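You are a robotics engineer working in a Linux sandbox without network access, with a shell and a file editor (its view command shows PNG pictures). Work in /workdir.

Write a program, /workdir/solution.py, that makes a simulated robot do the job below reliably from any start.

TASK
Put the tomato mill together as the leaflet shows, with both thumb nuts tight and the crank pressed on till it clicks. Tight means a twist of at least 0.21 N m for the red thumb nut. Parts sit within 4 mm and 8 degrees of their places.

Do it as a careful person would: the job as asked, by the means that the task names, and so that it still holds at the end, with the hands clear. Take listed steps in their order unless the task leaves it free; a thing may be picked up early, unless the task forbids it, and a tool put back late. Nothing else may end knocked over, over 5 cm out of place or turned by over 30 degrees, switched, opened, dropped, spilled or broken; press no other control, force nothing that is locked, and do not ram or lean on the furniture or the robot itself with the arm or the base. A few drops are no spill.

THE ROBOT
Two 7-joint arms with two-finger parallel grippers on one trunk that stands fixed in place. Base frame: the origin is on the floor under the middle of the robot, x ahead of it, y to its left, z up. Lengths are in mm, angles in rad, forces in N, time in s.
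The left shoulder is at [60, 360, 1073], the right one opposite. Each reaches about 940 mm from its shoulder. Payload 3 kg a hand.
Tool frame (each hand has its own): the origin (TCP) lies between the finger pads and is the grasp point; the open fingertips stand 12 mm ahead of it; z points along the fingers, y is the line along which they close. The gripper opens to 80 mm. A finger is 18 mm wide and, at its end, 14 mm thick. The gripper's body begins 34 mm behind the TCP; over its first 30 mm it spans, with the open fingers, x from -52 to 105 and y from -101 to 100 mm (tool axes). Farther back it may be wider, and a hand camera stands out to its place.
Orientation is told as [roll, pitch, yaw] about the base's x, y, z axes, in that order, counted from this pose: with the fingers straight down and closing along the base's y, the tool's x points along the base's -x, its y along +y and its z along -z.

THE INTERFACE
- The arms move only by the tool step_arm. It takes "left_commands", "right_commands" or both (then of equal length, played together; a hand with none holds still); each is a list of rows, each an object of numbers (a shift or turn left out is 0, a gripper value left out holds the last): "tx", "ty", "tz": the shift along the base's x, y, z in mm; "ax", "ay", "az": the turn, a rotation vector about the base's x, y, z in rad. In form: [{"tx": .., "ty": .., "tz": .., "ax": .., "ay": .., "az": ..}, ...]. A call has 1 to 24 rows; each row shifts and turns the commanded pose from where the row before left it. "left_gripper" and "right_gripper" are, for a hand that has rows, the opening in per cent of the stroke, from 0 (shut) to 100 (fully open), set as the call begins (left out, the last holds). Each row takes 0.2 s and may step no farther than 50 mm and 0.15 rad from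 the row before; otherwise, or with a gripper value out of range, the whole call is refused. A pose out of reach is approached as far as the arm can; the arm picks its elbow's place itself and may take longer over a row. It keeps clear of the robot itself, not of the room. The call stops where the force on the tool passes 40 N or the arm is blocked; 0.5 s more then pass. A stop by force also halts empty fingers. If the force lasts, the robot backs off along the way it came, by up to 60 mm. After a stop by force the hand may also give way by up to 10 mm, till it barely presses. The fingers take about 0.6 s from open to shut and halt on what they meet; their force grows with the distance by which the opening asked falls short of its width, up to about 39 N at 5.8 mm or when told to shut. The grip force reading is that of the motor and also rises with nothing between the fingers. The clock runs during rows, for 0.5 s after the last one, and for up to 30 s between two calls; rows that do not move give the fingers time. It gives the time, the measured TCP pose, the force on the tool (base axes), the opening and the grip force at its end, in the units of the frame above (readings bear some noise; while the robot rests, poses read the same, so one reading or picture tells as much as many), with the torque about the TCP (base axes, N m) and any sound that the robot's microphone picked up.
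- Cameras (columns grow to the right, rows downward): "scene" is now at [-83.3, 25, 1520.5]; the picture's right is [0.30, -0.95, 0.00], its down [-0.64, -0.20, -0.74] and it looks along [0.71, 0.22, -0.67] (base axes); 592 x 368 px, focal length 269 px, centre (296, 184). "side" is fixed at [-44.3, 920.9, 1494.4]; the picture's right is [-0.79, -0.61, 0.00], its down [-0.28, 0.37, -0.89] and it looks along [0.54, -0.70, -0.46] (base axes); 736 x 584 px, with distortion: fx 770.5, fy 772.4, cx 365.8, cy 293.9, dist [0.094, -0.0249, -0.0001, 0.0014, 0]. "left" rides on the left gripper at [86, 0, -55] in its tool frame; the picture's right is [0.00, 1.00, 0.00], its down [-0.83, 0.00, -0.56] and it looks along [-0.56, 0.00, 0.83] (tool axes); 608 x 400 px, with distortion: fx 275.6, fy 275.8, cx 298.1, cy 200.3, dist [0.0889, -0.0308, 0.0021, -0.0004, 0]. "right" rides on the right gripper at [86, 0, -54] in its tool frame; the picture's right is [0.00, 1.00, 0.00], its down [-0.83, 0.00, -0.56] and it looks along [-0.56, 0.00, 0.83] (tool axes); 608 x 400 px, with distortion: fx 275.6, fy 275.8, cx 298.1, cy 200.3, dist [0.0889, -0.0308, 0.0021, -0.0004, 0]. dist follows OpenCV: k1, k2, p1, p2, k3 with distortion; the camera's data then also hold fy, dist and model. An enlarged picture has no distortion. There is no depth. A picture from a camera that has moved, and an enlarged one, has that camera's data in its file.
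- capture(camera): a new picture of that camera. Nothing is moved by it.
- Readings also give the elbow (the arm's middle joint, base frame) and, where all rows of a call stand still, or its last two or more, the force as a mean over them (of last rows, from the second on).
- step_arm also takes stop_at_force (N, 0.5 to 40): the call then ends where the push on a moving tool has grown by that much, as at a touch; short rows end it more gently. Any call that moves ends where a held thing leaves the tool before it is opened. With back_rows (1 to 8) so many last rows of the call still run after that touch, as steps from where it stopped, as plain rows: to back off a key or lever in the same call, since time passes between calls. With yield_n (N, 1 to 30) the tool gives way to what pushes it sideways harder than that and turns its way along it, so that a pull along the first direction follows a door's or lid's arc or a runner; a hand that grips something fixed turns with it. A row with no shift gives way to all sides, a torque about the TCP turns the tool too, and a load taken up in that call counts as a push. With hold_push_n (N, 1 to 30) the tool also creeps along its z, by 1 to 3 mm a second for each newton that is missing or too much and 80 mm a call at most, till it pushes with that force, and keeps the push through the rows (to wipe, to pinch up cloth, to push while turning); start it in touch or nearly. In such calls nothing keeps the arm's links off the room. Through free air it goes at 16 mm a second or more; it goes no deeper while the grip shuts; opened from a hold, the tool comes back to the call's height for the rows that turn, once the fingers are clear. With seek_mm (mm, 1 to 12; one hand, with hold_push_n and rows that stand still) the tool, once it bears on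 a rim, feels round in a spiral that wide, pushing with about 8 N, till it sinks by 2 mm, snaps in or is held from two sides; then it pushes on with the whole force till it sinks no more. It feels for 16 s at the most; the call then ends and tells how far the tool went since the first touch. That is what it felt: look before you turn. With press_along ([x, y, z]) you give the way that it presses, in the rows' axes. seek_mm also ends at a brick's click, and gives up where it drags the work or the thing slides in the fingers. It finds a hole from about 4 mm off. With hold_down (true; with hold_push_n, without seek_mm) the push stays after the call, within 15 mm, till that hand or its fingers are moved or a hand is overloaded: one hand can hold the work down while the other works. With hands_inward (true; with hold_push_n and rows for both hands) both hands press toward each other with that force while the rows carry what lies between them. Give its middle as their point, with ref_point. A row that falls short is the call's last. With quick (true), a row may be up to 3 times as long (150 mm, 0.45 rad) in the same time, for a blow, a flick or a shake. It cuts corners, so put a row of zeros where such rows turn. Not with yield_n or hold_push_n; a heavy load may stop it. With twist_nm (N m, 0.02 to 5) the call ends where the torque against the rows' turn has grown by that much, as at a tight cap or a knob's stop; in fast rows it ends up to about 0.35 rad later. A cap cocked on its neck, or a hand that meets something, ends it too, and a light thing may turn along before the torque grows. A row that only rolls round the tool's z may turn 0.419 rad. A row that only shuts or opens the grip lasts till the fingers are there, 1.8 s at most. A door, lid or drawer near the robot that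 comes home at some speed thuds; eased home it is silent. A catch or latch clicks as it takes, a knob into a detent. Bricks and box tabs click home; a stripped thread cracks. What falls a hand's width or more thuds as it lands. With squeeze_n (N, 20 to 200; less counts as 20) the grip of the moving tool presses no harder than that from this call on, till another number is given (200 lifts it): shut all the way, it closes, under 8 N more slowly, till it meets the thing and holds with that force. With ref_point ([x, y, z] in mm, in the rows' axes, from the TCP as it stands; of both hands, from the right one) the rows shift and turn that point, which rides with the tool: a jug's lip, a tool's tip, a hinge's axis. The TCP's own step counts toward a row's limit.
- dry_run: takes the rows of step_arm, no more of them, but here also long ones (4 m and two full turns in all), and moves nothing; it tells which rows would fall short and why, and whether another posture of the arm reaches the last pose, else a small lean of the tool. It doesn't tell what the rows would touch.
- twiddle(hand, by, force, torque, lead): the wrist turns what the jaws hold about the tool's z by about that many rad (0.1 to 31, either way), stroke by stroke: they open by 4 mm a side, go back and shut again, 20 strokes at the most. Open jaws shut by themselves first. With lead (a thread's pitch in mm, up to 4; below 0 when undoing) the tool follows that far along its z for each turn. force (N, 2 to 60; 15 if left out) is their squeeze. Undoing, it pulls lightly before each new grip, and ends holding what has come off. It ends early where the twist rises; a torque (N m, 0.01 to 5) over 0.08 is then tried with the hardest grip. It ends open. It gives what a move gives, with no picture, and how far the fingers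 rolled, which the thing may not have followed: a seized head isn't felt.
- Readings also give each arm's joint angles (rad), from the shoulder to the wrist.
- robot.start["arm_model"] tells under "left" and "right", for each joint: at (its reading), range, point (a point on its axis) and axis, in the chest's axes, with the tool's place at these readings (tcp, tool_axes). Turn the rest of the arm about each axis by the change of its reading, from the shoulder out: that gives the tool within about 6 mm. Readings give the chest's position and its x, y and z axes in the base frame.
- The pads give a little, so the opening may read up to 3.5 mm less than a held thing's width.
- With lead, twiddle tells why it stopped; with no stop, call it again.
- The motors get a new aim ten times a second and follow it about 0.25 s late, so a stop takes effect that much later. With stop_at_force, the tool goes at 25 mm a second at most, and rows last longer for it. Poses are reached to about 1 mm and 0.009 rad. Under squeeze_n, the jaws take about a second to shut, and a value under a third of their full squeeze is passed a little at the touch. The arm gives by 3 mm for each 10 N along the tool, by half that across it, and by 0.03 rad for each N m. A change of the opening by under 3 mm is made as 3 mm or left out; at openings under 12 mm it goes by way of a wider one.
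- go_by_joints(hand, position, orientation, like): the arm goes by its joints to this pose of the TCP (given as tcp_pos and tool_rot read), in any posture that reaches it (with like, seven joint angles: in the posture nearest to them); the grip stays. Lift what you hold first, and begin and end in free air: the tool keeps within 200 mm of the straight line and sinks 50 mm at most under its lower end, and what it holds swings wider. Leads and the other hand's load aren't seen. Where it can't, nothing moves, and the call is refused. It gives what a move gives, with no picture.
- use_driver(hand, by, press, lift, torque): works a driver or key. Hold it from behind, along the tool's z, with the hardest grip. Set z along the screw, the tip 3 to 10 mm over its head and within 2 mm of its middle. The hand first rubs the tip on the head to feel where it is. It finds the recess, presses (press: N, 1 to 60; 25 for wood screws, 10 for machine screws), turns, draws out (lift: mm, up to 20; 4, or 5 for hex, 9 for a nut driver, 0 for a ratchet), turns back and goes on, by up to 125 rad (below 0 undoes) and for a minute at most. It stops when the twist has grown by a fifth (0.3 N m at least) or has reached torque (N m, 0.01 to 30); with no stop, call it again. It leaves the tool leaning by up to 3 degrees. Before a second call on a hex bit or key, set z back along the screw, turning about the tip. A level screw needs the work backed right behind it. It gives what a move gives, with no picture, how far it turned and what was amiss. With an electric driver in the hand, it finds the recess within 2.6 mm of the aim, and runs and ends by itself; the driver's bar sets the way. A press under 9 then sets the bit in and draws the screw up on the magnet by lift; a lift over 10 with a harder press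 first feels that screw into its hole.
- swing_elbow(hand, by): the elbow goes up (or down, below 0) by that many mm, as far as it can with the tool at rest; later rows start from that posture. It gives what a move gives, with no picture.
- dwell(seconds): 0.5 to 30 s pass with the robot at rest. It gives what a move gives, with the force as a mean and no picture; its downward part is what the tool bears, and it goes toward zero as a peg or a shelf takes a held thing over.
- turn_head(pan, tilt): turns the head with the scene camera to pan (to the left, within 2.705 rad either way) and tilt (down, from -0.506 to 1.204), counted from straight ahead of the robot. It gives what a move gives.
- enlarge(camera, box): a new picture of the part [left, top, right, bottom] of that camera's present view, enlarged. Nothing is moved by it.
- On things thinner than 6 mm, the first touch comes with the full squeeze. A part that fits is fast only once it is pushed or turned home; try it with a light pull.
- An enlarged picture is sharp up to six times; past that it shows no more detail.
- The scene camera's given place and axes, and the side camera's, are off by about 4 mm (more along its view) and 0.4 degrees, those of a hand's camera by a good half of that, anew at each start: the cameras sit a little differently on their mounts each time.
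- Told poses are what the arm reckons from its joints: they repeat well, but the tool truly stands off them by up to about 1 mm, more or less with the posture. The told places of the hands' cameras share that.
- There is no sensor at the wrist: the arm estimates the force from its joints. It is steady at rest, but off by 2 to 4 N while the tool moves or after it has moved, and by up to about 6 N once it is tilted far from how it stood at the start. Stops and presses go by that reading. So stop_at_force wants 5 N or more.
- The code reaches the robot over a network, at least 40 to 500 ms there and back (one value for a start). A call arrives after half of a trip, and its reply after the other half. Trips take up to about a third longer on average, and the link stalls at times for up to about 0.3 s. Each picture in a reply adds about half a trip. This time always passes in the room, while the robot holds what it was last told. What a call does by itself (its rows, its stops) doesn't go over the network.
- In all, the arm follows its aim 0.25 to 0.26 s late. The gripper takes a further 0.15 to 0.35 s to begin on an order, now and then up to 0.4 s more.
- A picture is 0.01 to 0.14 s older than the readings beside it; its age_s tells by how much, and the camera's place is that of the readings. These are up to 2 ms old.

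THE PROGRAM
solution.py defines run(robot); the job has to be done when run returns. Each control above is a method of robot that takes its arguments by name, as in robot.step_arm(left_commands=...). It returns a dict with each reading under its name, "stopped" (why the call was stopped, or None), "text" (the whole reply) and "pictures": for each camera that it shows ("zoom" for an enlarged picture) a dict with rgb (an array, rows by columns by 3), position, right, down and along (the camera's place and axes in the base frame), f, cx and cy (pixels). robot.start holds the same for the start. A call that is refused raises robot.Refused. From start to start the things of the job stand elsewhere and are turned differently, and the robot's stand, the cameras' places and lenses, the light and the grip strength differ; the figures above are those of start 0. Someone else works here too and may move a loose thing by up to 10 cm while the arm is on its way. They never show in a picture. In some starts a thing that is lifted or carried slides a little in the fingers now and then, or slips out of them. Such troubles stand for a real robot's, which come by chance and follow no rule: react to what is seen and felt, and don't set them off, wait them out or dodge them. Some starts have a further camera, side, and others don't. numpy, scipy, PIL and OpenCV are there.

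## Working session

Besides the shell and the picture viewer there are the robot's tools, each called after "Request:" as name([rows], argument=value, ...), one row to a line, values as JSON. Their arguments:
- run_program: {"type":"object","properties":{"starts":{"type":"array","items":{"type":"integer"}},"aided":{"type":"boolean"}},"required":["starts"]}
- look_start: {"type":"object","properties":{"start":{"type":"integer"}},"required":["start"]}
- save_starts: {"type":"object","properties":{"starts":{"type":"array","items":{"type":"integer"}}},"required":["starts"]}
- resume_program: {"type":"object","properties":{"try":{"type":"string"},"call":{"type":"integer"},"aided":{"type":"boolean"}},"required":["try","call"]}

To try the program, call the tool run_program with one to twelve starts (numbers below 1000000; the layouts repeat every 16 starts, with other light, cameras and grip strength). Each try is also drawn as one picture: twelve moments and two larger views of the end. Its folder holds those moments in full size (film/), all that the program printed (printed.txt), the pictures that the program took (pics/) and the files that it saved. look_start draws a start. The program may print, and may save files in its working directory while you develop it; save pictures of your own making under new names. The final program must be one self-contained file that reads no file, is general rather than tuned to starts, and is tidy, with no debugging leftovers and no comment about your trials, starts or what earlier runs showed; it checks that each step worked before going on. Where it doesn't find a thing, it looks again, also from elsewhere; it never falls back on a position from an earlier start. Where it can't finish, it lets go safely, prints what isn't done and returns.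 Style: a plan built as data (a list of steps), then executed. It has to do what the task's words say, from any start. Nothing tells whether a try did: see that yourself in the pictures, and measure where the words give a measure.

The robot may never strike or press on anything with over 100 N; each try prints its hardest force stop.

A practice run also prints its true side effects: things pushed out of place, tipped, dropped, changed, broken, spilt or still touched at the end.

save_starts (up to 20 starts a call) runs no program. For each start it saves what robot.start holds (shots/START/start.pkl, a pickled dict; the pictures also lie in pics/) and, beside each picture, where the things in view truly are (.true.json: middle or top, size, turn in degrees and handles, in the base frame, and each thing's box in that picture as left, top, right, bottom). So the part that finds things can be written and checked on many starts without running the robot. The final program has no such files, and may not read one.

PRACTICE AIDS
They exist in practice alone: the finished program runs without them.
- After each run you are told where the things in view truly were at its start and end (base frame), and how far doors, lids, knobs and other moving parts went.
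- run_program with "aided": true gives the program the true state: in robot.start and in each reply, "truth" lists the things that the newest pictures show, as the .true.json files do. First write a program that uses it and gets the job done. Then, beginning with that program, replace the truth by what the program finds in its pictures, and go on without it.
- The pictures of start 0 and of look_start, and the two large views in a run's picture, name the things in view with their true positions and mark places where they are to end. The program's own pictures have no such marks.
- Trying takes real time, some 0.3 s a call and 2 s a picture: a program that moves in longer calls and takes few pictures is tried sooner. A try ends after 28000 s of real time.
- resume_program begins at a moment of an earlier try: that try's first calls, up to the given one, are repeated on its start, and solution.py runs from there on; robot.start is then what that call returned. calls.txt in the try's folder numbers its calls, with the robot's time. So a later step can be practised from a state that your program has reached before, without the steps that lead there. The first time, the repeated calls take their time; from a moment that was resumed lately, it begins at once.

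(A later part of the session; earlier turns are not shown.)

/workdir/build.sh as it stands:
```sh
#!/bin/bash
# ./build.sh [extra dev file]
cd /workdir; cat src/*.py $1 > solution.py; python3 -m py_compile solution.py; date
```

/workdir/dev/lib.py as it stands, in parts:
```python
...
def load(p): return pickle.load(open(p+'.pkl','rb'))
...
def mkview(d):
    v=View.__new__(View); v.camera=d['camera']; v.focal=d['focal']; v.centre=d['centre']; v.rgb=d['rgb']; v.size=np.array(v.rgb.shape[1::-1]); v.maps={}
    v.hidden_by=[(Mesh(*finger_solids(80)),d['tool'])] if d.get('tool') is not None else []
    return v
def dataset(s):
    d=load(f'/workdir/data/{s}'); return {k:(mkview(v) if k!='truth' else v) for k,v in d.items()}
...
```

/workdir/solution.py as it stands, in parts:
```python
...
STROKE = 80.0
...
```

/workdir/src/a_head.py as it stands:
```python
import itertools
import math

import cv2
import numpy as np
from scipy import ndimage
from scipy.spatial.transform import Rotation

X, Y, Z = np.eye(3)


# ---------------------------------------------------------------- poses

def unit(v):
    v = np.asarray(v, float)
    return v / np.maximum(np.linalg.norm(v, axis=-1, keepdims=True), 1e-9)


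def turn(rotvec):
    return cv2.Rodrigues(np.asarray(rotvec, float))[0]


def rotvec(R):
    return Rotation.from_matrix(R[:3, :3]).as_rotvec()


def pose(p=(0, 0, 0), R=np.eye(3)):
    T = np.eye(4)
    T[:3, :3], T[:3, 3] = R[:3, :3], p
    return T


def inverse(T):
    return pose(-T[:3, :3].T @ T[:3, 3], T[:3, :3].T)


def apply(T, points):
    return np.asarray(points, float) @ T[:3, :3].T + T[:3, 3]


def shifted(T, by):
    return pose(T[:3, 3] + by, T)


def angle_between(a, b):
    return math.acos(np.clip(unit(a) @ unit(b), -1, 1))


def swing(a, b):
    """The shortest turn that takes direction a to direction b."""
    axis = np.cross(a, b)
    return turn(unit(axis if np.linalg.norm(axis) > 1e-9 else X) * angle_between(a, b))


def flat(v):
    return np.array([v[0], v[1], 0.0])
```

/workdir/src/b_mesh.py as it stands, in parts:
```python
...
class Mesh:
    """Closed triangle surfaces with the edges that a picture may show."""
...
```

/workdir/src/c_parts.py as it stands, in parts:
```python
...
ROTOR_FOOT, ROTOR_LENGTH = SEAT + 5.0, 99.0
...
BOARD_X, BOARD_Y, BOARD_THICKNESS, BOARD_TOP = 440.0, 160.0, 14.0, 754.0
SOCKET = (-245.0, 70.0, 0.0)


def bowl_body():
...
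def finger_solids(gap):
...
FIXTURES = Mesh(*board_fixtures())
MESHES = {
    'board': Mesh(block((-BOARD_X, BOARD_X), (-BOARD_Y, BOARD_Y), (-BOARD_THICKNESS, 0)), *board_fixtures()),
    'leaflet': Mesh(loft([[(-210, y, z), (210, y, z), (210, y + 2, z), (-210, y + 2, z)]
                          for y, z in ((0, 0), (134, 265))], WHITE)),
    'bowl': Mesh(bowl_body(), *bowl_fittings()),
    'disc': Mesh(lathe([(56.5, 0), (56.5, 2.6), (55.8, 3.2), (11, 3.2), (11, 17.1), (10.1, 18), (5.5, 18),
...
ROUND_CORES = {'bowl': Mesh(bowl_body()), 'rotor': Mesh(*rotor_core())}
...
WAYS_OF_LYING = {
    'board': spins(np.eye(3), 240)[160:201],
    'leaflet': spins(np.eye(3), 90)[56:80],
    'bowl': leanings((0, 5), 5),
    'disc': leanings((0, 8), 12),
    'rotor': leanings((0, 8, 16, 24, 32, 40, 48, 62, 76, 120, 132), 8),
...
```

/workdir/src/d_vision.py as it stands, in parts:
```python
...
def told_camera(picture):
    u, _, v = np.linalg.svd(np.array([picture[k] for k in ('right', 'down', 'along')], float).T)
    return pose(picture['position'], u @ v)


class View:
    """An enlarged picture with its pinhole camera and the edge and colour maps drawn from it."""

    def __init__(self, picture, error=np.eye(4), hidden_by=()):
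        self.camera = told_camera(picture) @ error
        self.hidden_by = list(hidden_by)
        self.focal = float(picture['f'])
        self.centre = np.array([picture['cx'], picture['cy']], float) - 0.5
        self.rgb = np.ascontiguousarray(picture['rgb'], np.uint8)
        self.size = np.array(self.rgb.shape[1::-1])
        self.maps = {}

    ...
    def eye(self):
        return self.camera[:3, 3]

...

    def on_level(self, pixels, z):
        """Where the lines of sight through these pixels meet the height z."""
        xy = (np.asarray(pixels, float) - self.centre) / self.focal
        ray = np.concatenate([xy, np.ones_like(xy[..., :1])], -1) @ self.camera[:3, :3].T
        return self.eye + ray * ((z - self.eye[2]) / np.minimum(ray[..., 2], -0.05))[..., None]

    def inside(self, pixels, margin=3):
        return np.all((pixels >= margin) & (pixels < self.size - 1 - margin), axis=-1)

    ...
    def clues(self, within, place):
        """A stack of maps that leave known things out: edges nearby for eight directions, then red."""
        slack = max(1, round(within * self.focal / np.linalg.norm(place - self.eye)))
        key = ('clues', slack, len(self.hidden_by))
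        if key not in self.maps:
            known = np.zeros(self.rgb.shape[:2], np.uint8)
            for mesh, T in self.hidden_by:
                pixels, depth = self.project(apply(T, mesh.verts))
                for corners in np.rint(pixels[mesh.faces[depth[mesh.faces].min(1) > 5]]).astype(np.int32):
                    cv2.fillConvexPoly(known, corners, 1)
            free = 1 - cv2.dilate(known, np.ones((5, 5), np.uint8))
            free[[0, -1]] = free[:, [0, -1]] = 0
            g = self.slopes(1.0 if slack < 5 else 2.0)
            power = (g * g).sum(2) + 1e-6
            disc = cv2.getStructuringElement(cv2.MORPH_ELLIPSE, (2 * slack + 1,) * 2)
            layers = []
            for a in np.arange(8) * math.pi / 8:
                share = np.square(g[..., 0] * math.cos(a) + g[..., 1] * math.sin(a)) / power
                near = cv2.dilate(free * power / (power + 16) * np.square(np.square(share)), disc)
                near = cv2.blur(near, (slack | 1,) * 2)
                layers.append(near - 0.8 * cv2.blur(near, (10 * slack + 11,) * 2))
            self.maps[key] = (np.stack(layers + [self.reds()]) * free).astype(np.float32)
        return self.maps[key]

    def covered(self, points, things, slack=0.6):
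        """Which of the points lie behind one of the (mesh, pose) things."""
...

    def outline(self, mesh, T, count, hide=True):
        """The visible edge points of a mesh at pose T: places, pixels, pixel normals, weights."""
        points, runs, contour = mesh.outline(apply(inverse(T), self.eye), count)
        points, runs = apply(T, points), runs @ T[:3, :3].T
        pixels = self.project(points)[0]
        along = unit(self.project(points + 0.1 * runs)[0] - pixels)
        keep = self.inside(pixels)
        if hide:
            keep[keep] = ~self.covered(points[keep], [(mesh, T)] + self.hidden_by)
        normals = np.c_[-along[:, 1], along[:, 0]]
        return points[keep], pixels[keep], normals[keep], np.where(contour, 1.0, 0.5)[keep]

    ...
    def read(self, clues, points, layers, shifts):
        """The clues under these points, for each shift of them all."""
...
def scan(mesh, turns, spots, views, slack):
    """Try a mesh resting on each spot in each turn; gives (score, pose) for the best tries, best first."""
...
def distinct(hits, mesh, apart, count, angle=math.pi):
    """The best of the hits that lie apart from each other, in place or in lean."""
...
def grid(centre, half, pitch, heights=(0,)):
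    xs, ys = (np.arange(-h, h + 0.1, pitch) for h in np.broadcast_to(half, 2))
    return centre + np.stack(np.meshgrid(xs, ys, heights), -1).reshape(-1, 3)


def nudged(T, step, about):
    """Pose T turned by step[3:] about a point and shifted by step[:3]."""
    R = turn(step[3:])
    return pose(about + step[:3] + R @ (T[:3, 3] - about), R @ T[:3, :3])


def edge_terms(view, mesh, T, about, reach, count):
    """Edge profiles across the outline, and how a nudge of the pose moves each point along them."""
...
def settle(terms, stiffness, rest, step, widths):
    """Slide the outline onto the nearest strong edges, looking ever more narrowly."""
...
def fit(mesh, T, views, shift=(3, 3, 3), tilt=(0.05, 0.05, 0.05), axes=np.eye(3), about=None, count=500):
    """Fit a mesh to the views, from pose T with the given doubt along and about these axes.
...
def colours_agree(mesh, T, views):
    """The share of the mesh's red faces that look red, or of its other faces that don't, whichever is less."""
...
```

```bash
cd /workdir && python3 - <<'EOF'
s=open('src/d_vision.py').read()
s=s.replace('''    def __init__(self, picture, error=np.eye(4), hidden_by=()):
        self.camera = told_camera(picture) @ error
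        self.hidden_by = list(hidden_by)
''','''    def __init__(self, picture, tool, mount, hand):
        self.tool, self.camera = tool, tool @ mount
        self.hand, self.hidden_by, self.masked = hand, hand, hand
''')
s=s.replace("key = ('clues', slack, len(self.hidden_by))","key = ('clues', slack, len(self.masked))")
s=s.replace("            for mesh, T in self.hidden_by:\n                pixels, depth","            for mesh, T in self.masked:\n                pixels, depth")
a=s.index("    def on_level("); b=s.index("    def inside(")
s=s[:a]+s[b:]
s=s.replace("def outline(self, mesh, T, count, hide=True):","def outline(self, mesh, T, count):")
s=s.replace("""        if hide:
            keep[keep] = ~self.covered(points[keep], [(mesh, T)] + self.hidden_by)""","""        keep[keep] = ~self.covered(points[keep], [(mesh, T)] + self.hidden_by)""")
s=s.rstrip('\n')+'''


def fit_camera(mount, T, views, finger_views):
    """Fit the camera's place on the hand together with the bowl's pose, to views of the bowl and of the fingers."""
    bowl, fingers = MESHES['bowl'], Mesh(*finger_solids(STROKE))
    stiffness = np.diag(np.array([5] * 3 + [0.05] * 3 + [1.5] * 3 + [0.006] * 3, float) ** -2)
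    for reach in (4.0, 2.5, 1.5, 0.0):
        terms, centre = [], apply(T, bowl.middle)
        for view in views + finger_views:
            view.camera, on_bowl = view.tool @ mount, view in views
            thing = (bowl, T, centre, reach) if on_bowl else (fingers, view.tool, centre, reach / 8)
            t = edge_terms(view, *thing, 1200 if on_bowl else 500)
            if t:
                pull, R = t['jac'][:, :3], view.tool[:3, :3]
                moment = t['jac'][:, 3:] + np.cross(centre - view.tool[:3, 3], pull)
                terms.append({**t, 'jac': np.c_[t['jac'] * on_bowl, -pull @ R, -moment @ R]})
        step = settle(terms, stiffness, np.zeros(12), np.zeros(12), (0.4, 0.3, 0.2, 0.15, 0.1, 0.05, 0.0, 0.0, 0.0))
        T, mount = nudged(T, step[:6], centre), nudged(mount, step[6:], np.zeros(3))
    return mount, T


'''
open('src/d_vision.py','w').write(s)
s=open('src/c_parts.py').read()
s=s.replace("SOCKET = (-245.0, 70.0, 0.0)\n","SOCKET = (-245.0, 70.0, 0.0)\nSTROKE = 80.0\n")
open('src/c_parts.py','w').write(s)
s=open('dev/lib.py').read()
s=s.replace("    return v\ndef dataset","    v.hand=v.masked=v.hidden_by; v.tool=d.get('tool')\n    return v\ndef dataset")
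open('dev/lib.py','w').write(s)
s=open('src/a_head.py').read()
s=s.replace("import math\n","import math\nfrom dataclasses import dataclass\n")
open('src/a_head.py','w').write(s)
EOF
cat > src/e_arm.py <<'EOF'
# ---------------------------------------------------------------- arms

DOWN = np.diag([-1.0, 1.0, -1.0])
PICTURE = np.array([608, 400])
ROW_KEYS = ('tx', 'ty', 'tz', 'ax', 'ay', 'az')


class Setback(Exception):
    """Something did not go as meant; the step may be tried again."""


def heading(yaw, pitch=0.0):
    """The tool's axes: fingers down, leaning by pitch about their closing line, turned by yaw."""
    return turn(Z * yaw) @ turn(Y * pitch) @ DOWN


@dataclass
class Load:
    """What a hand holds: its name, its pose in the tool's frame, and its width between the pads."""
    name: str
    pose: np.ndarray
    width: float


class Arm:
    """One arm with its gripper and hand camera."""

    def __init__(self, robot, name):
        self.robot, self.name = robot, name
        self.side = 1 if name == 'left' else -1
        self.model = {k: np.array(v, float) for k, v in robot.start['arm_model'][name].items()}
        self.chest = pose(robot.start['chest position'], np.array(robot.start['chest axes'], float).T)
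        self.shoulder = apply(self.chest, self.model['point'][0])
        self.note(robot.start)
        self.aim, self.load = self.tool, None
        self.lens = robot.start['pictures'][name]
        self.mount = self.told_mount = inverse(self.tool) @ told_camera(self.lens)

    def note(self, reply):
        def get(key):
            return np.array(reply[f'{self.name}_{key}'], float)

        self.tool = pose(get('tcp_pos'), Rotation.from_euler('xyz', get('tool_rot')).as_matrix() @ DOWN)
        self.joints, self.force, self.gap = get('joint angles'), get('force'), float(get('finger_gap'))
        self.reply = reply
        return reply

    def forward(self, joints):
        """The tool's pose and each joint's point and axis at these angles."""
        R, p, points, axes = self.chest[:3, :3], self.chest[:3, 3], [], []
        for point, axis, by in zip(self.model['point'], self.model['axis'], joints - self.model['at']):
            points.append(R @ point + p)
            axes.append(R @ axis)
            R = R @ turn(axis * by)
            p = points[-1] - R @ point
        return pose(R @ self.model['tcp'] + p, R @ self.model['tool_axes'].T), np.array(points), np.array(axes)

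    def posture(self, T):
        """Easy joint angles, elbow up, that put the tool at T, or None."""
        if np.linalg.norm(apply(T, (0, 0, -207)) - self.shoulder) > 803:
            return None
        low, high = self.model['range'].T + np.array([[0.1], [-0.1]])
        low[3] = 0.62
        q, middle = np.array([0, 0.3, 0, 2.0, 0, 0.9, 0]), (low[6] + high[6]) / 2
        free = np.array([1, 1, 0.15, 1, 1, 1, 1.0])
        for _ in range(30):
            now, points, axes = self.forward(q)
            miss = np.r_[(T[:3, 3] - now[:3, 3]) / 400, rotvec(T[:3, :3] @ now[:3, :3].T)]
            if np.abs(miss).max() < 0.002:
                return q if low[6] <= q[6] <= high[6] and abs(q[2]) < 0.7 else None
            jac = np.c_[np.cross(axes, now[:3, 3] - points) / 400, axes].T
            step = free * (jac.T @ np.linalg.solve(jac * free @ jac.T + 0.002 * np.eye(6), miss))
            q = q + step * min(1.0, 0.6 / np.abs(step).max())
            q[:6] = q[:6].clip(low[:6], high[:6])
            q[6] = (q[6] - middle + math.pi) % (2 * math.pi) + middle - math.pi
        return None

    def strain(self, joints):
        """How near the joints are to their ends, or the arm to its full stretch."""
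        low, high = self.model['range'].T
        slack = np.r_[joints - low, high - joints, joints[3] - 0.5]
        return float(np.square((1 - slack / 0.7).clip(0)).sum())

    def azimuth(self, point):
        return math.atan2(point[1] - self.shoulder[1], point[0] - self.shoulder[0])

    def play(self, rows, **options):
        """One step_arm call; gives why it stopped, if it did."""
        reply = self.note(self.robot.step_arm(**{f'{self.name}_commands': rows}, **options))
        for row in rows:
            step = np.array([row.get(k, 0.0) for k in ROW_KEYS])
            self.aim = nudged(self.aim, step, self.aim[:3, 3])
        if reply['stopped'] or 'hold_push_n' in options or not self.is_at(self.aim, 4.0):
            self.aim = self.tool
        return reply['stopped']

    def is_at(self, T, within):
        off = inverse(self.tool) @ T
        return np.linalg.norm(off[:3, 3]) < within and np.linalg.norm(rotvec(off)) < within / 100

    def follow(self, corners, pace=40.0, **options):
        """Go through these poses in straight lines, at most pace mm a row; gives why it stopped, if it did."""
        steps, at = [], self.aim
        for T in corners:
            step = np.r_[T[:3, 3] - at[:3, 3], rotvec(T[:3, :3] @ at[:3, :3].T)]
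            count = math.ceil(max(np.linalg.norm(step[:3]) / pace, np.linalg.norm(step[3:]) / 0.14, 0.5))
            steps, at = steps + [step / count] * count, T
        rows = [dict(zip(ROW_KEYS, map(float, step))) for step in steps]
        for k in range(0, len(rows), 24):
            stopped = self.play(rows[k:k + 24], **options)
            if stopped:
                return stopped
        return None

    def home_in(self, T, point=(0, 0, 0)):
        """Take out the arm's small errors, so that this point of the tool comes to where T puts it."""
        for _ in range(4):
            miss = np.r_[apply(T, point) - apply(self.tool, point), rotvec(T[:3, :3] @ self.tool[:3, :3].T)]
            if np.linalg.norm(miss[:3]) < 0.35 and np.linalg.norm(miss[3:]) < 0.004:
                return
            self.follow([nudged(self.aim, 0.8 * miss, apply(self.aim, point))])

    def jaws(self, gap, **options):
        share = float(np.clip(100 * gap / STROKE, 0, 100))
        self.play([{}] * 5, **{f'{self.name}_gripper': share}, **options)

    def holds(self):
        return self.load is not None and -4.5 < self.gap - self.load.width < 3.0

    def viewpoint(self, point, azimuth, slant, distance):
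        """The tool's pose from which the camera sees a point along that azimuth, slant rad off the plumb line."""
        R = heading(azimuth, float(np.clip(0.5 - slant, 0, 0.3)))
        sight = turn(Z * azimuth) @ (math.sin(slant), 0, -math.cos(slant))
        return pose(point - distance * sight - R @ self.mount[:3, 3], R)

    def zoom(self, point, radius):
        """An enlarged view of the ball of that radius round a point."""
        local = apply(inverse(self.tool @ self.mount), point)
        depth = max(local[2], 30.0)
        middle = local[:2] / depth * self.lens['f'] + (self.lens['cx'], self.lens['cy'])
        height = np.clip(2 * radius * self.lens['f'] / depth, PICTURE[1] / 6, PICTURE[1])
        size = np.floor(PICTURE * height / PICTURE[1])
        corner = np.rint(np.clip(middle - size / 2, 0, PICTURE - size))
        box = [int(b) for b in (*corner, *(corner + size))]
        picture = self.robot.enlarge(camera=self.name, box=box)['pictures']['zoom']
        self.tool = told_camera(picture) @ inverse(self.told_mount)
        hand = [(Mesh(*finger_solids(self.gap)), self.tool)]
        if self.load:
            hand.append((MESHES[kind_of(self.load.name)], self.tool @ self.load.pose))
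        return View(picture, self.tool, self.mount, hand)

    def sight_fingers(self):
        """Find how the camera sits on the hand from views of the open fingers; gives those views."""
        views = [self.zoom(apply(self.tool, (2, side * 50, -3)), 21) for side in (-1, 1)]
        for view in views:
            view.hidden_by = []
        fingers, tool = Mesh(*finger_solids(STROKE)), views[0].tool
        T = tool
        for doubt in (3.0, 0.7):
            T, sure = fit(fingers, T, views, [doubt] * 3, (0.003, 0.001, 0.003), tool, (0, 0, 0), 800)
        if sure > 0.4:
            self.mount = inverse(T) @ tool @ self.mount
        return views if sure > 0.4 else []


EOF
cat > src/f_space.py <<'EOF'
# ---------------------------------------------------------------- free space

WALL, SILL, SILL_FROM = 570.0, 60.0, 235.0  # in the board's frame: the wall past its right end, with a window sill


def kind_of(name):
    return name.split()[-1]


def hand_boxes(gap, load=None):
    """The gripper, with a margin round its body, and what it holds, as boxes (low, high) in the tool's frame."""
    boxes = [((-22, -104, -64), (22, 104, -31)), ((-35, -104, -110), (35, 104, -58)),
             ((-56, -22, -110), (0, 22, -40)), ((68, -20, -90), (112, 20, -43)),
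             ((0, -12, -110), (80, 12, -62)), ((-52, -52, -270), (52, 52, -105))]
    finger = ((9, 0, 14.3, -6, 9.4), (6.3, 0, 14.3, -6, 12), (10, 8, 20.5, -14, -6), (11, 12, 26, -34, -14))
    for (half, inner, outer, top, bottom), side in itertools.product(finger, (-1, 1)):
        ys = sorted((side * (gap / 2 + inner), side * (gap / 2 + outer)))
        boxes.append(((-half, ys[0], top), (half, ys[1], bottom)))
    if load:
        points = apply(load.pose, MESHES[kind_of(load.name)].verts)
        boxes.append((points.min(0), points.max(0)))
    return np.array(boxes, float)


CORNERS = np.array(list(itertools.product((0, 1), repeat=3)))
BOARD_RIM = np.array([(x, y, 0) for x in np.arange(-BOARD_X, BOARD_X, 3) for y in (-BOARD_Y, BOARD_Y)]
                     + [(x, y, 0) for x in (-BOARD_X, BOARD_X) for y in np.arange(-BOARD_Y, BOARD_Y, 3)])


class Space:
    """The room that the board, the counter, the wall and the given things leave."""

    def __init__(self, poses):
        clouds = [apply(T, MESHES[kind_of(name)].cloud) for name, T in poses.items() if name != 'board']
        self.things = np.concatenate(clouds + [apply(poses['board'], FIXTURES.cloud)])
        self.points = np.r_[self.things, apply(poses['board'], BOARD_RIM)].astype(np.float32)
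        self.to_board = inverse(poses['board'])

    def headroom(self, points, radius=0.0):
        """How far the nearest of these balls is from the board, the counter or the wall."""
        x, y, z = apply(self.to_board, points).T
        off_board = (np.abs(x) > BOARD_X + radius) | (np.abs(y) > BOARD_Y + radius)
        by_sill = np.abs(z - SILL_FROM - 35) < 35 + radius
        return float((np.minimum(z + BOARD_THICKNESS * off_board, WALL - SILL * by_sill - x) - radius).min())

    def hand_room(self, T, boxes, also=np.zeros((0, 3))):
        """The least gap round a hand at T, up to 30 mm; also gives further points to keep off."""
        corners = np.where(CORNERS[:, None], boxes[:, 1], boxes[:, 0]).reshape(-1, 3)
        room = min(30.0, self.headroom(apply(T, corners)))
        if room < 0:
            return room
        local = apply(inverse(T), np.r_[self.points, also])
        local = local[np.all((local > corners.min(0) - room) & (local < corners.max(0) + room), 1)]
        for low, high in boxes:
            outside = np.maximum(np.maximum(low - local, local - high), 0)
            room = min(room, math.sqrt(np.einsum('ij,ij->i', outside, outside).min(initial=900.0)))
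        return room

    def arm_room(self, arm, joints):
        """The least gap round the elbow, the forearm and the wrist."""
        points = arm.forward(joints)[1]
        balls = np.array([points[3], (points[3] + points[4]) / 2, points[4]])
        nearest = min(np.linalg.norm(self.points - ball, axis=1).min() for ball in balls)
        return min(self.headroom(balls, 85.0), nearest - 85.0)

    def effort(self, arm, poses, boxes, least, also=np.zeros((0, 3))):
        """What it costs to put the hand at these poses, or None if it is out of reach or has under least mm."""
        room = 30.0
        for T in poses:
            room = min(room, self.hand_room(T, boxes, also))
            if room < least:
                return None
        strain = 0.0
        for T in poses:
            joints = arm.posture(T)
            if joints is None or self.arm_room(arm, joints) < 0:
                return None
            strain = max(strain, arm.strain(joints))
        return strain + 0.25 * max(0.0, least + 2.0 - room)

    def route(self, arm, goal):
        """Poses that lead the hand to the goal through free air, rising as far as it must, or None."""
        boxes = hand_boxes(arm.gap, arm.load)
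        top = BOARD_TOP + ROTOR_FOOT + ROTOR_LENGTH + 20 + boxes[:, 1, 2].max()
        near = np.linalg.norm(goal[:3, 3] - arm.aim[:3, 3]) < 150
        least = min(15.0, self.hand_room(arm.aim, boxes) - 1, self.hand_room(goal, boxes) - 1)
        for level in [0.0] * int(near) + [top, top + 50, top + 110]:
            start, end = (shifted(T, Z * max(0.0, level - T[2, 3])) for T in (arm.aim, goal))
            first, last = arm.posture(start), arm.posture(end)
            first = arm.joints if first is None and start[2, 3] == arm.aim[2, 3] else first
            if first is None or last is None:
                continue
            count = math.ceil(max(np.linalg.norm(end[:3, 3] - start[:3, 3]) / 33, np.abs(last - first).max() / 0.11))
            postures = np.linspace(first, last, count + 1)[1:-1]
            middle = [arm.forward(q)[0] for q in postures]
            sweeps = [shifted(a, share * (b - a)[:3, 3]) for a, b in ((arm.aim, start), (goal, end))
                      for share in np.linspace(0, 1, int((b - a)[2, 3] // 25) + 2)[1:]]
            if all(self.hand_room(T, boxes) >= least for T in middle + sweeps) \
                    and all(self.arm_room(arm, q) > -15 for q in postures):
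                return [start] + middle + [end, goal]
        return None


EOF
cat > src/g_bench.py <<'EOF'
# ---------------------------------------------------------------- finding things

SURE = 0.36
THINGS = ('leaflet', 'bowl', 'bar', 'disc', 'crank', 'first nut', 'second nut', 'rotor', 'spring', 'bush')
BULKY = ('leaflet', 'bowl', 'bar')
VANTAGES = ((0.0, 0.45, 560), (0.6, 0.45, 430), (-0.6, 0.45, 430), (0.0, 0.15, 430))  # side, slant, distance


class Bench:
    """Where everything is, and the looking that finds it out."""

    def __init__(self, robot):
        self.robot = robot
        self.arms = [Arm(robot, 'left'), Arm(robot, 'right')]
        self.poses, self.fitted, self.overview = {}, [], None

    def space(self, *without):
        return Space({name: T for name, T in self.poses.items() if name not in without})

    def solids(self, *without):
        """The known things as (mesh, pose), to be allowed for in pictures."""
        return [(FIXTURES if name == 'board' else MESHES[kind_of(name)], T)
                for name, T in self.poses.items() if name not in without]

    def place(self, name, T):
        """Note a thing's pose; the fitted parts go with the bowl."""
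        if name == 'bowl':
            for part in self.fitted:
                self.poses[part] = T @ inverse(self.poses['bowl']) @ self.poses[part]
        self.poses[name] = T

    def move(self, arm, goal):
        route = self.space().route(arm, goal)
        if route is None:
            raise Setback(f'the {arm.name} hand has no free way')
        stopped = arm.follow(route)
        if arm.load and not arm.holds():
            raise Setback(f'the {arm.load.name} has slipped out')
        if stopped or not arm.is_at(goal, 4.0):
            raise Setback(f'the {arm.name} hand did not get there ({stopped})')

    def park(self, arm):
        rest = pose(arm.shoulder + (290, -30 * arm.side, 110), heading(-0.4 * arm.side))
        if not arm.is_at(rest, 20):
            self.move(arm, rest)

    def travel(self, arm, goal):
        """Bring a hand to the goal, with the other one out of its way."""
        self.park(self.arms[arm is self.arms[0]])
        self.move(arm, goal)

    def nearer_arm(self, point):
        return min(self.arms, key=lambda arm: np.linalg.norm(point - arm.shoulder))

    def viewpoints(self, arm, name, point, distance):
        """Two free poses that show a point from directions about square to each other, or none."""
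        space, boxes, options = self.space(), hand_boxes(STROKE), []
        others = [cloud for mesh, T in self.solids(name, *self.fitted) for cloud in [apply(T, mesh.cloud) - point]]
        others = np.concatenate(others)
        others = others[others[:, 2] > 12]
        for side in np.arange(-4, 5) * 0.4:
            for slant, stretch in ((0.5, 1.0), (0.5, 1.35), (0.25, 1.35), (0.4, 1.9)):
                T = arm.viewpoint(point, arm.azimuth(point) + side, slant, distance * stretch)
                sight = unit(apply(T, arm.mount[:3, 3]) - point)
                blocked = np.linalg.norm(np.cross(others, sight), axis=1).min(initial=99) < 10
                effort = space.effort(arm, [T], boxes, 15.0)
                if effort is not None:
                    options.append((side, effort + stretch + 2 * blocked + 0.1 * abs(side), T))
                    if not blocked:
                        break
        pairs = [(a[1] + b[1] + abs(abs(a[0] - b[0]) - 1.6), a[2], b[2])
                 for a, b in itertools.combinations(options, 2) if a[0] != b[0]]
        best = min(pairs, key=lambda pair: pair[0])[1:] if pairs else []
        return sorted(best, key=lambda T: angle_between(T[:3, 0], arm.tool[:3, 0]))

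    def close_views(self, arm, name, point, radius):
        views = []
        for T in self.viewpoints(arm, name, point, 150 + 1.2 * radius):
            self.travel(arm, T)
            if arm.gap < STROKE - 5:
                arm.jaws(STROKE)
            views.append(arm.zoom(point, radius))
            views[-1].hidden_by = views[-1].hand + self.solids(name)
        return views

    def inspect(self, name, guess, arm=None):
        """Look closely where a thing is thought to be; tells whether it is there, and notes its pose."""
        kind = kind_of(name)
        point, radius = apply(guess, MESHES[kind].middle), min(MESHES[kind].radius, 118) + 14
        known, self.poses[name] = self.poses.get(name), guess
        try:
            first = arm or self.nearer_arm(point)
            views = self.close_views(first, name, point, radius)
        finally:
            self.poses.pop(name) if known is None else self.poses.update({name: known})
        if kind == 'bowl':
            for view in views:
                view.hidden_by = view.hand + self.solids(name)
        T, sure = identify(kind, guess, views) if views else (guess, 0.0)
        socket = apply(self.poses['board'], np.add(SOCKET, 7 * Z))
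        if sure < SURE or kind != 'rotor' and np.linalg.norm(apply(T, MESHES[kind].middle) - socket) < 8:
            return False
        self.place(name, T)
        return True

    def take_overview(self, side, slant, distance):
        """Views of the whole work top from above: (spots, view) for small things, and wide views."""
        board, tiles, wide = self.poses['board'], [], []
        for arm in self.arms:
            centre = apply(board, (-230 * arm.side, 20, 0))
            for stretch in (1.0, 0.85, 1.2):
                T = arm.viewpoint(centre, side - 0.15 * arm.side, slant, distance * stretch)
                if self.space().effort(arm, [T], hand_boxes(STROKE), 15.0) is not None:
                    break
            else:
                continue
            self.move(arm, T) if distance > 500 else self.travel(arm, T)
            wide.append(arm.zoom(centre, 1000))
            for x, y in itertools.product((60, 240, 420), (-110, 80, 270)):
                spot = apply(board, (-x * arm.side, y, -3))
                tiles.append((grid(spot, 105, 3.0), arm.zoom(spot, 150)))
        return tiles, wide

    def candidates(self, name):
        """Poses at which the overview seems to show a thing, likeliest first."""
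        kind = kind_of(name)
        core, (tiles, wide) = ROUND_CORES.get(kind, MESHES[kind]), self.overview
        if kind in BULKY:
            offsets = itertools.product((-330, 0, 330), (350,) if kind == 'leaflet' else (50,))
            spots = [apply(self.poses['board'], (x, y, -14 * (kind == 'leaflet'))) for x, y in offsets]
            tiles = [(grid(spot, (250, 170), 5.0), view) for spot in spots for view in wide]
        hits, slack = [], 4.0 if kind in BULKY else 2.2
        for spots, view in tiles:
            view.hidden_by = view.masked = view.hand + self.solids(name)
            best = distinct(scan(core, WAYS_OF_LYING[kind], spots, [view], slack)[:150], core, 25, 2)
            hits += [(score, T, view) for score, T in best]
        checked = []
        for score, T, view in sorted(hits, key=lambda hit: -hit[0])[:10]:
            T, sure = fit(core, T, [view], (slack, slack, 1.0), (min(0.1, 3 / core.radius),) * 3, count=250)
            checked.append((score + sure * colours_agree(core, T, [view]), T))
        return [T for _, T in distinct(sorted(checked, key=lambda hit: -hit[0]), core, 25, 3)]

    def search(self, name):
        """Look for a thing all over the work top, from one vantage after another."""
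        for vantage in [None] * (self.overview is not None) + list(VANTAGES):
            if vantage:
                self.overview = self.take_overview(*vantage)
            for T in self.candidates(name):
                if name == 'leaflet':
                    return self.place(name, T)
                if self.inspect(name, T):
                    return
        raise Setback(f'the {name} is nowhere to be seen')

    def locate(self, name, arm=None):
        """Make sure of a thing's pose, with that arm's camera if one is given."""
        if name in self.poses and self.inspect(name, self.poses[name], arm):
            return
        self.overview = None
        self.search(name)
        if arm and not self.inspect(name, self.poses[name], arm):
            raise Setback(f'the {arm.name} hand cannot see the {name}')

    def find_board(self):
        for rise, pitch in ((140, -0.05), (200, -0.25), (90, 0.1)):
            for arm in self.arms:
                over = pose(arm.shoulder + (310, -140 * arm.side, rise), heading(-0.15 * arm.side, pitch))
                arm.follow([shifted(arm.aim, Z * max(0.0, over[2, 3] - arm.aim[2, 3] - 80)), over])
                arm.jaws(STROKE)
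                arm.sight_fingers()
            views = [arm.zoom(apply(arm.tool, 400 * Z), 1000) for arm in self.arms]
            spots = grid(np.array([600, 0, BOARD_TOP - BOARD_THICKNESS]), (350, 250), 8.0)
            hits = distinct(scan(MESHES['board'], WAYS_OF_LYING['board'], spots, views, 7.0), MESHES['board'], 20, 4)
            tries = [fit(MESHES['board'], T, views, (6, 6, 1), (0.001, 0.001, 0.015), count=900) for _, T in hits]
            T, sure = max(tries, key=lambda t: t[1])
            if sure > SURE:
                return self.place('board', T)
        raise Setback('the board is nowhere to be seen')

    def calibrate(self, arm):
        """Settle how a hand's camera sits, from steep and slanting views of the bowl."""
        point, views, finger_views = apply(self.poses['bowl'], 110 * Z), [], []
        for side, slant in ((-1.1, 0.55), (-1.1, 0.1), (0.0, 0.6), (1.1, 0.1), (1.1, 0.55)):
            T = arm.viewpoint(point, arm.azimuth(point) + side, slant, 300)
            if self.space().effort(arm, [T], hand_boxes(STROKE), 15.0) is not None:
                self.travel(arm, T)
                views.append(arm.zoom(point, 130))
                finger_views = finger_views or arm.sight_fingers()
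        if len(views) > 2 and finger_views:
            arm.mount = fit_camera(arm.mount, self.poses['bowl'], views, finger_views)[0]

    def survey(self):
        self.find_board()
        for name in THINGS:
            self.search(name)
            if name == 'bowl':
                for arm in self.arms:
                    self.calibrate(arm)


EOF
cat > dev/x_survey.py <<'EOF'
import pickle,time
np.set_printoptions(precision=2,suppress=True,linewidth=200)
def show(n,T):
    k=kind_of(n); return f"{n} {apply(T,MESHES[k].middle).round(1)} tilt {math.degrees(angle_between(T[:3,2],Z)):.1f} yaw {math.degrees(math.atan2(T[1,0],T[0,0])):.1f}"
_id=identify
def identify(kind,guess,views):
    T,s=_id(kind,guess,views); print('  id',f'{s:.2f}',show(kind,T)); return T,s
_fc=fit_camera
def fit_camera(m,T,v,f):
    m2,T2=_fc(m,T,v,f); d=m2@inverse(m); print('  cal',len(v),d[:3,3],np.degrees(rotvec(d)),show('bowl',T2)); return m2,T2
def run(robot):
    b=Bench(robot); t=time.process_time()
    b.survey(); print(show('board',b.poses['board']),show('leaflet',b.poses['leaflet']),'cpu',time.process_time()-t)
    b.inspect('bowl',b.poses['bowl'],b.arms[0]); b.inspect('bowl',b.poses['bowl'],b.arms[1])
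EOF
./build.sh dev/x_survey.py
```

```text
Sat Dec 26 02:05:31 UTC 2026
```

Request:
run_program(starts=[11])

```text
start 11: the program ran to its end; ended at 199 s after 112 calls; force stops 0; side effects: none; picture: runs/012_start11/film.png
truly, at the start (base frame, mm): tomato mill bowl middle [492.0, -31.0, 829.0], turned -91.0 degrees; sieve disc middle [346.0, 247.0, 763.0], turned 94.0 degrees; mill rotor middle [690.0, 355.0, 786.0], turned 85.0 degrees; short spring middle [369.0, 148.0, 771.0], turned 122.0 degrees; cross bar middle [581.0, -333.0, 764.0], turned -91.0 degrees; bearing bush middle [538.0, 385.0, 761.0], turned 175.0 degrees; red thumb nut middle [464.0, -202.0, 762.0], turned 63.0 degrees; red thumb nut middle [456.0, -295.0, 762.0], turned -14.0 degrees; mill crank middle [489.0, -404.0, 767.0], turned 155.0 degrees; grey prep board middle [486.0, -31.0, 754.0], turned -91.0 degrees
truly, at the end (base frame, mm): tomato mill bowl middle [492.0, -31.0, 829.0], turned -91.0 degrees; sieve disc middle [346.0, 247.0, 763.0], turned 94.0 degrees; mill rotor middle [690.0, 355.0, 786.0], turned 85.0 degrees; short spring middle [369.0, 148.0, 771.0], turned 122.0 degrees; cross bar middle [581.0, -333.0, 764.0], turned -91.0 degrees; bearing bush middle [538.0, 385.0, 761.0], turned 175.0 degrees; red thumb nut middle [464.0, -202.0, 762.0], turned 63.0 degrees; red thumb nut middle [456.0, -295.0, 762.0], turned -14.0 degrees; mill crank middle [489.0, -404.0, 767.0], turned 155.0 degrees; grey prep board middle [486.0, -31.0, 754.0], turned -91.0 degrees
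  id 0.85 bowl [491.9 -31.1 829.3] tilt 0.0 yaw -90.8
  cal 5 [0.17 0.04 0.11] [0.25 0.59 0.09] bowl [490.2 -31.8 829.7] tilt 0.3 yaw -91.1
  cal 5 [-0.13 -0.06  0.06] [ 0.04  0.05 -0.02] bowl [492.1 -31.4 829.3] tilt 0.1 yaw -90.9
  id 0.90 bar [ 581.9 -333.   764. ] tilt 0.0 yaw 89.1
  id 0.81 disc [345.  246.5 761.6] tilt 0.0 yaw 0.9
  id 0.76 crank [ 489.7 -403.8  765.2] tilt 82.9 yaw 155.5
  id 0.79 nut [ 456.3 -295.   762.6] tilt 0.0 yaw -56.6
  id 0.80 nut [ 464.7 -202.   762. ] tilt 0.0 yaw -1.3
  id 0.17 rotor [535.9 393.  783.5] tilt 23.1 yaw 89.3
  id 0.73 rotor [689.3 354.3 787.4] tilt 23.2 yaw 84.7
  id 0.60 spring [369.  147.  770.3] tilt 0.0 yaw 1.2
  id 0.61 bush [536.4 385.1 763.4] tilt 0.0 yaw 0.4
board [487.6 -31.9 753.8] tilt 0.0 yaw -91.1 leaflet [ 810.7 -259.6  872.6] tilt 0.5 yaw -92.3 cpu 43.715740063
  id 0.80 bowl [490.1 -32.  830.1] tilt 0.2 yaw -91.1
  id 0.85 bowl [491.8 -31.4 829.7] tilt 0.1 yaw -90.9
```

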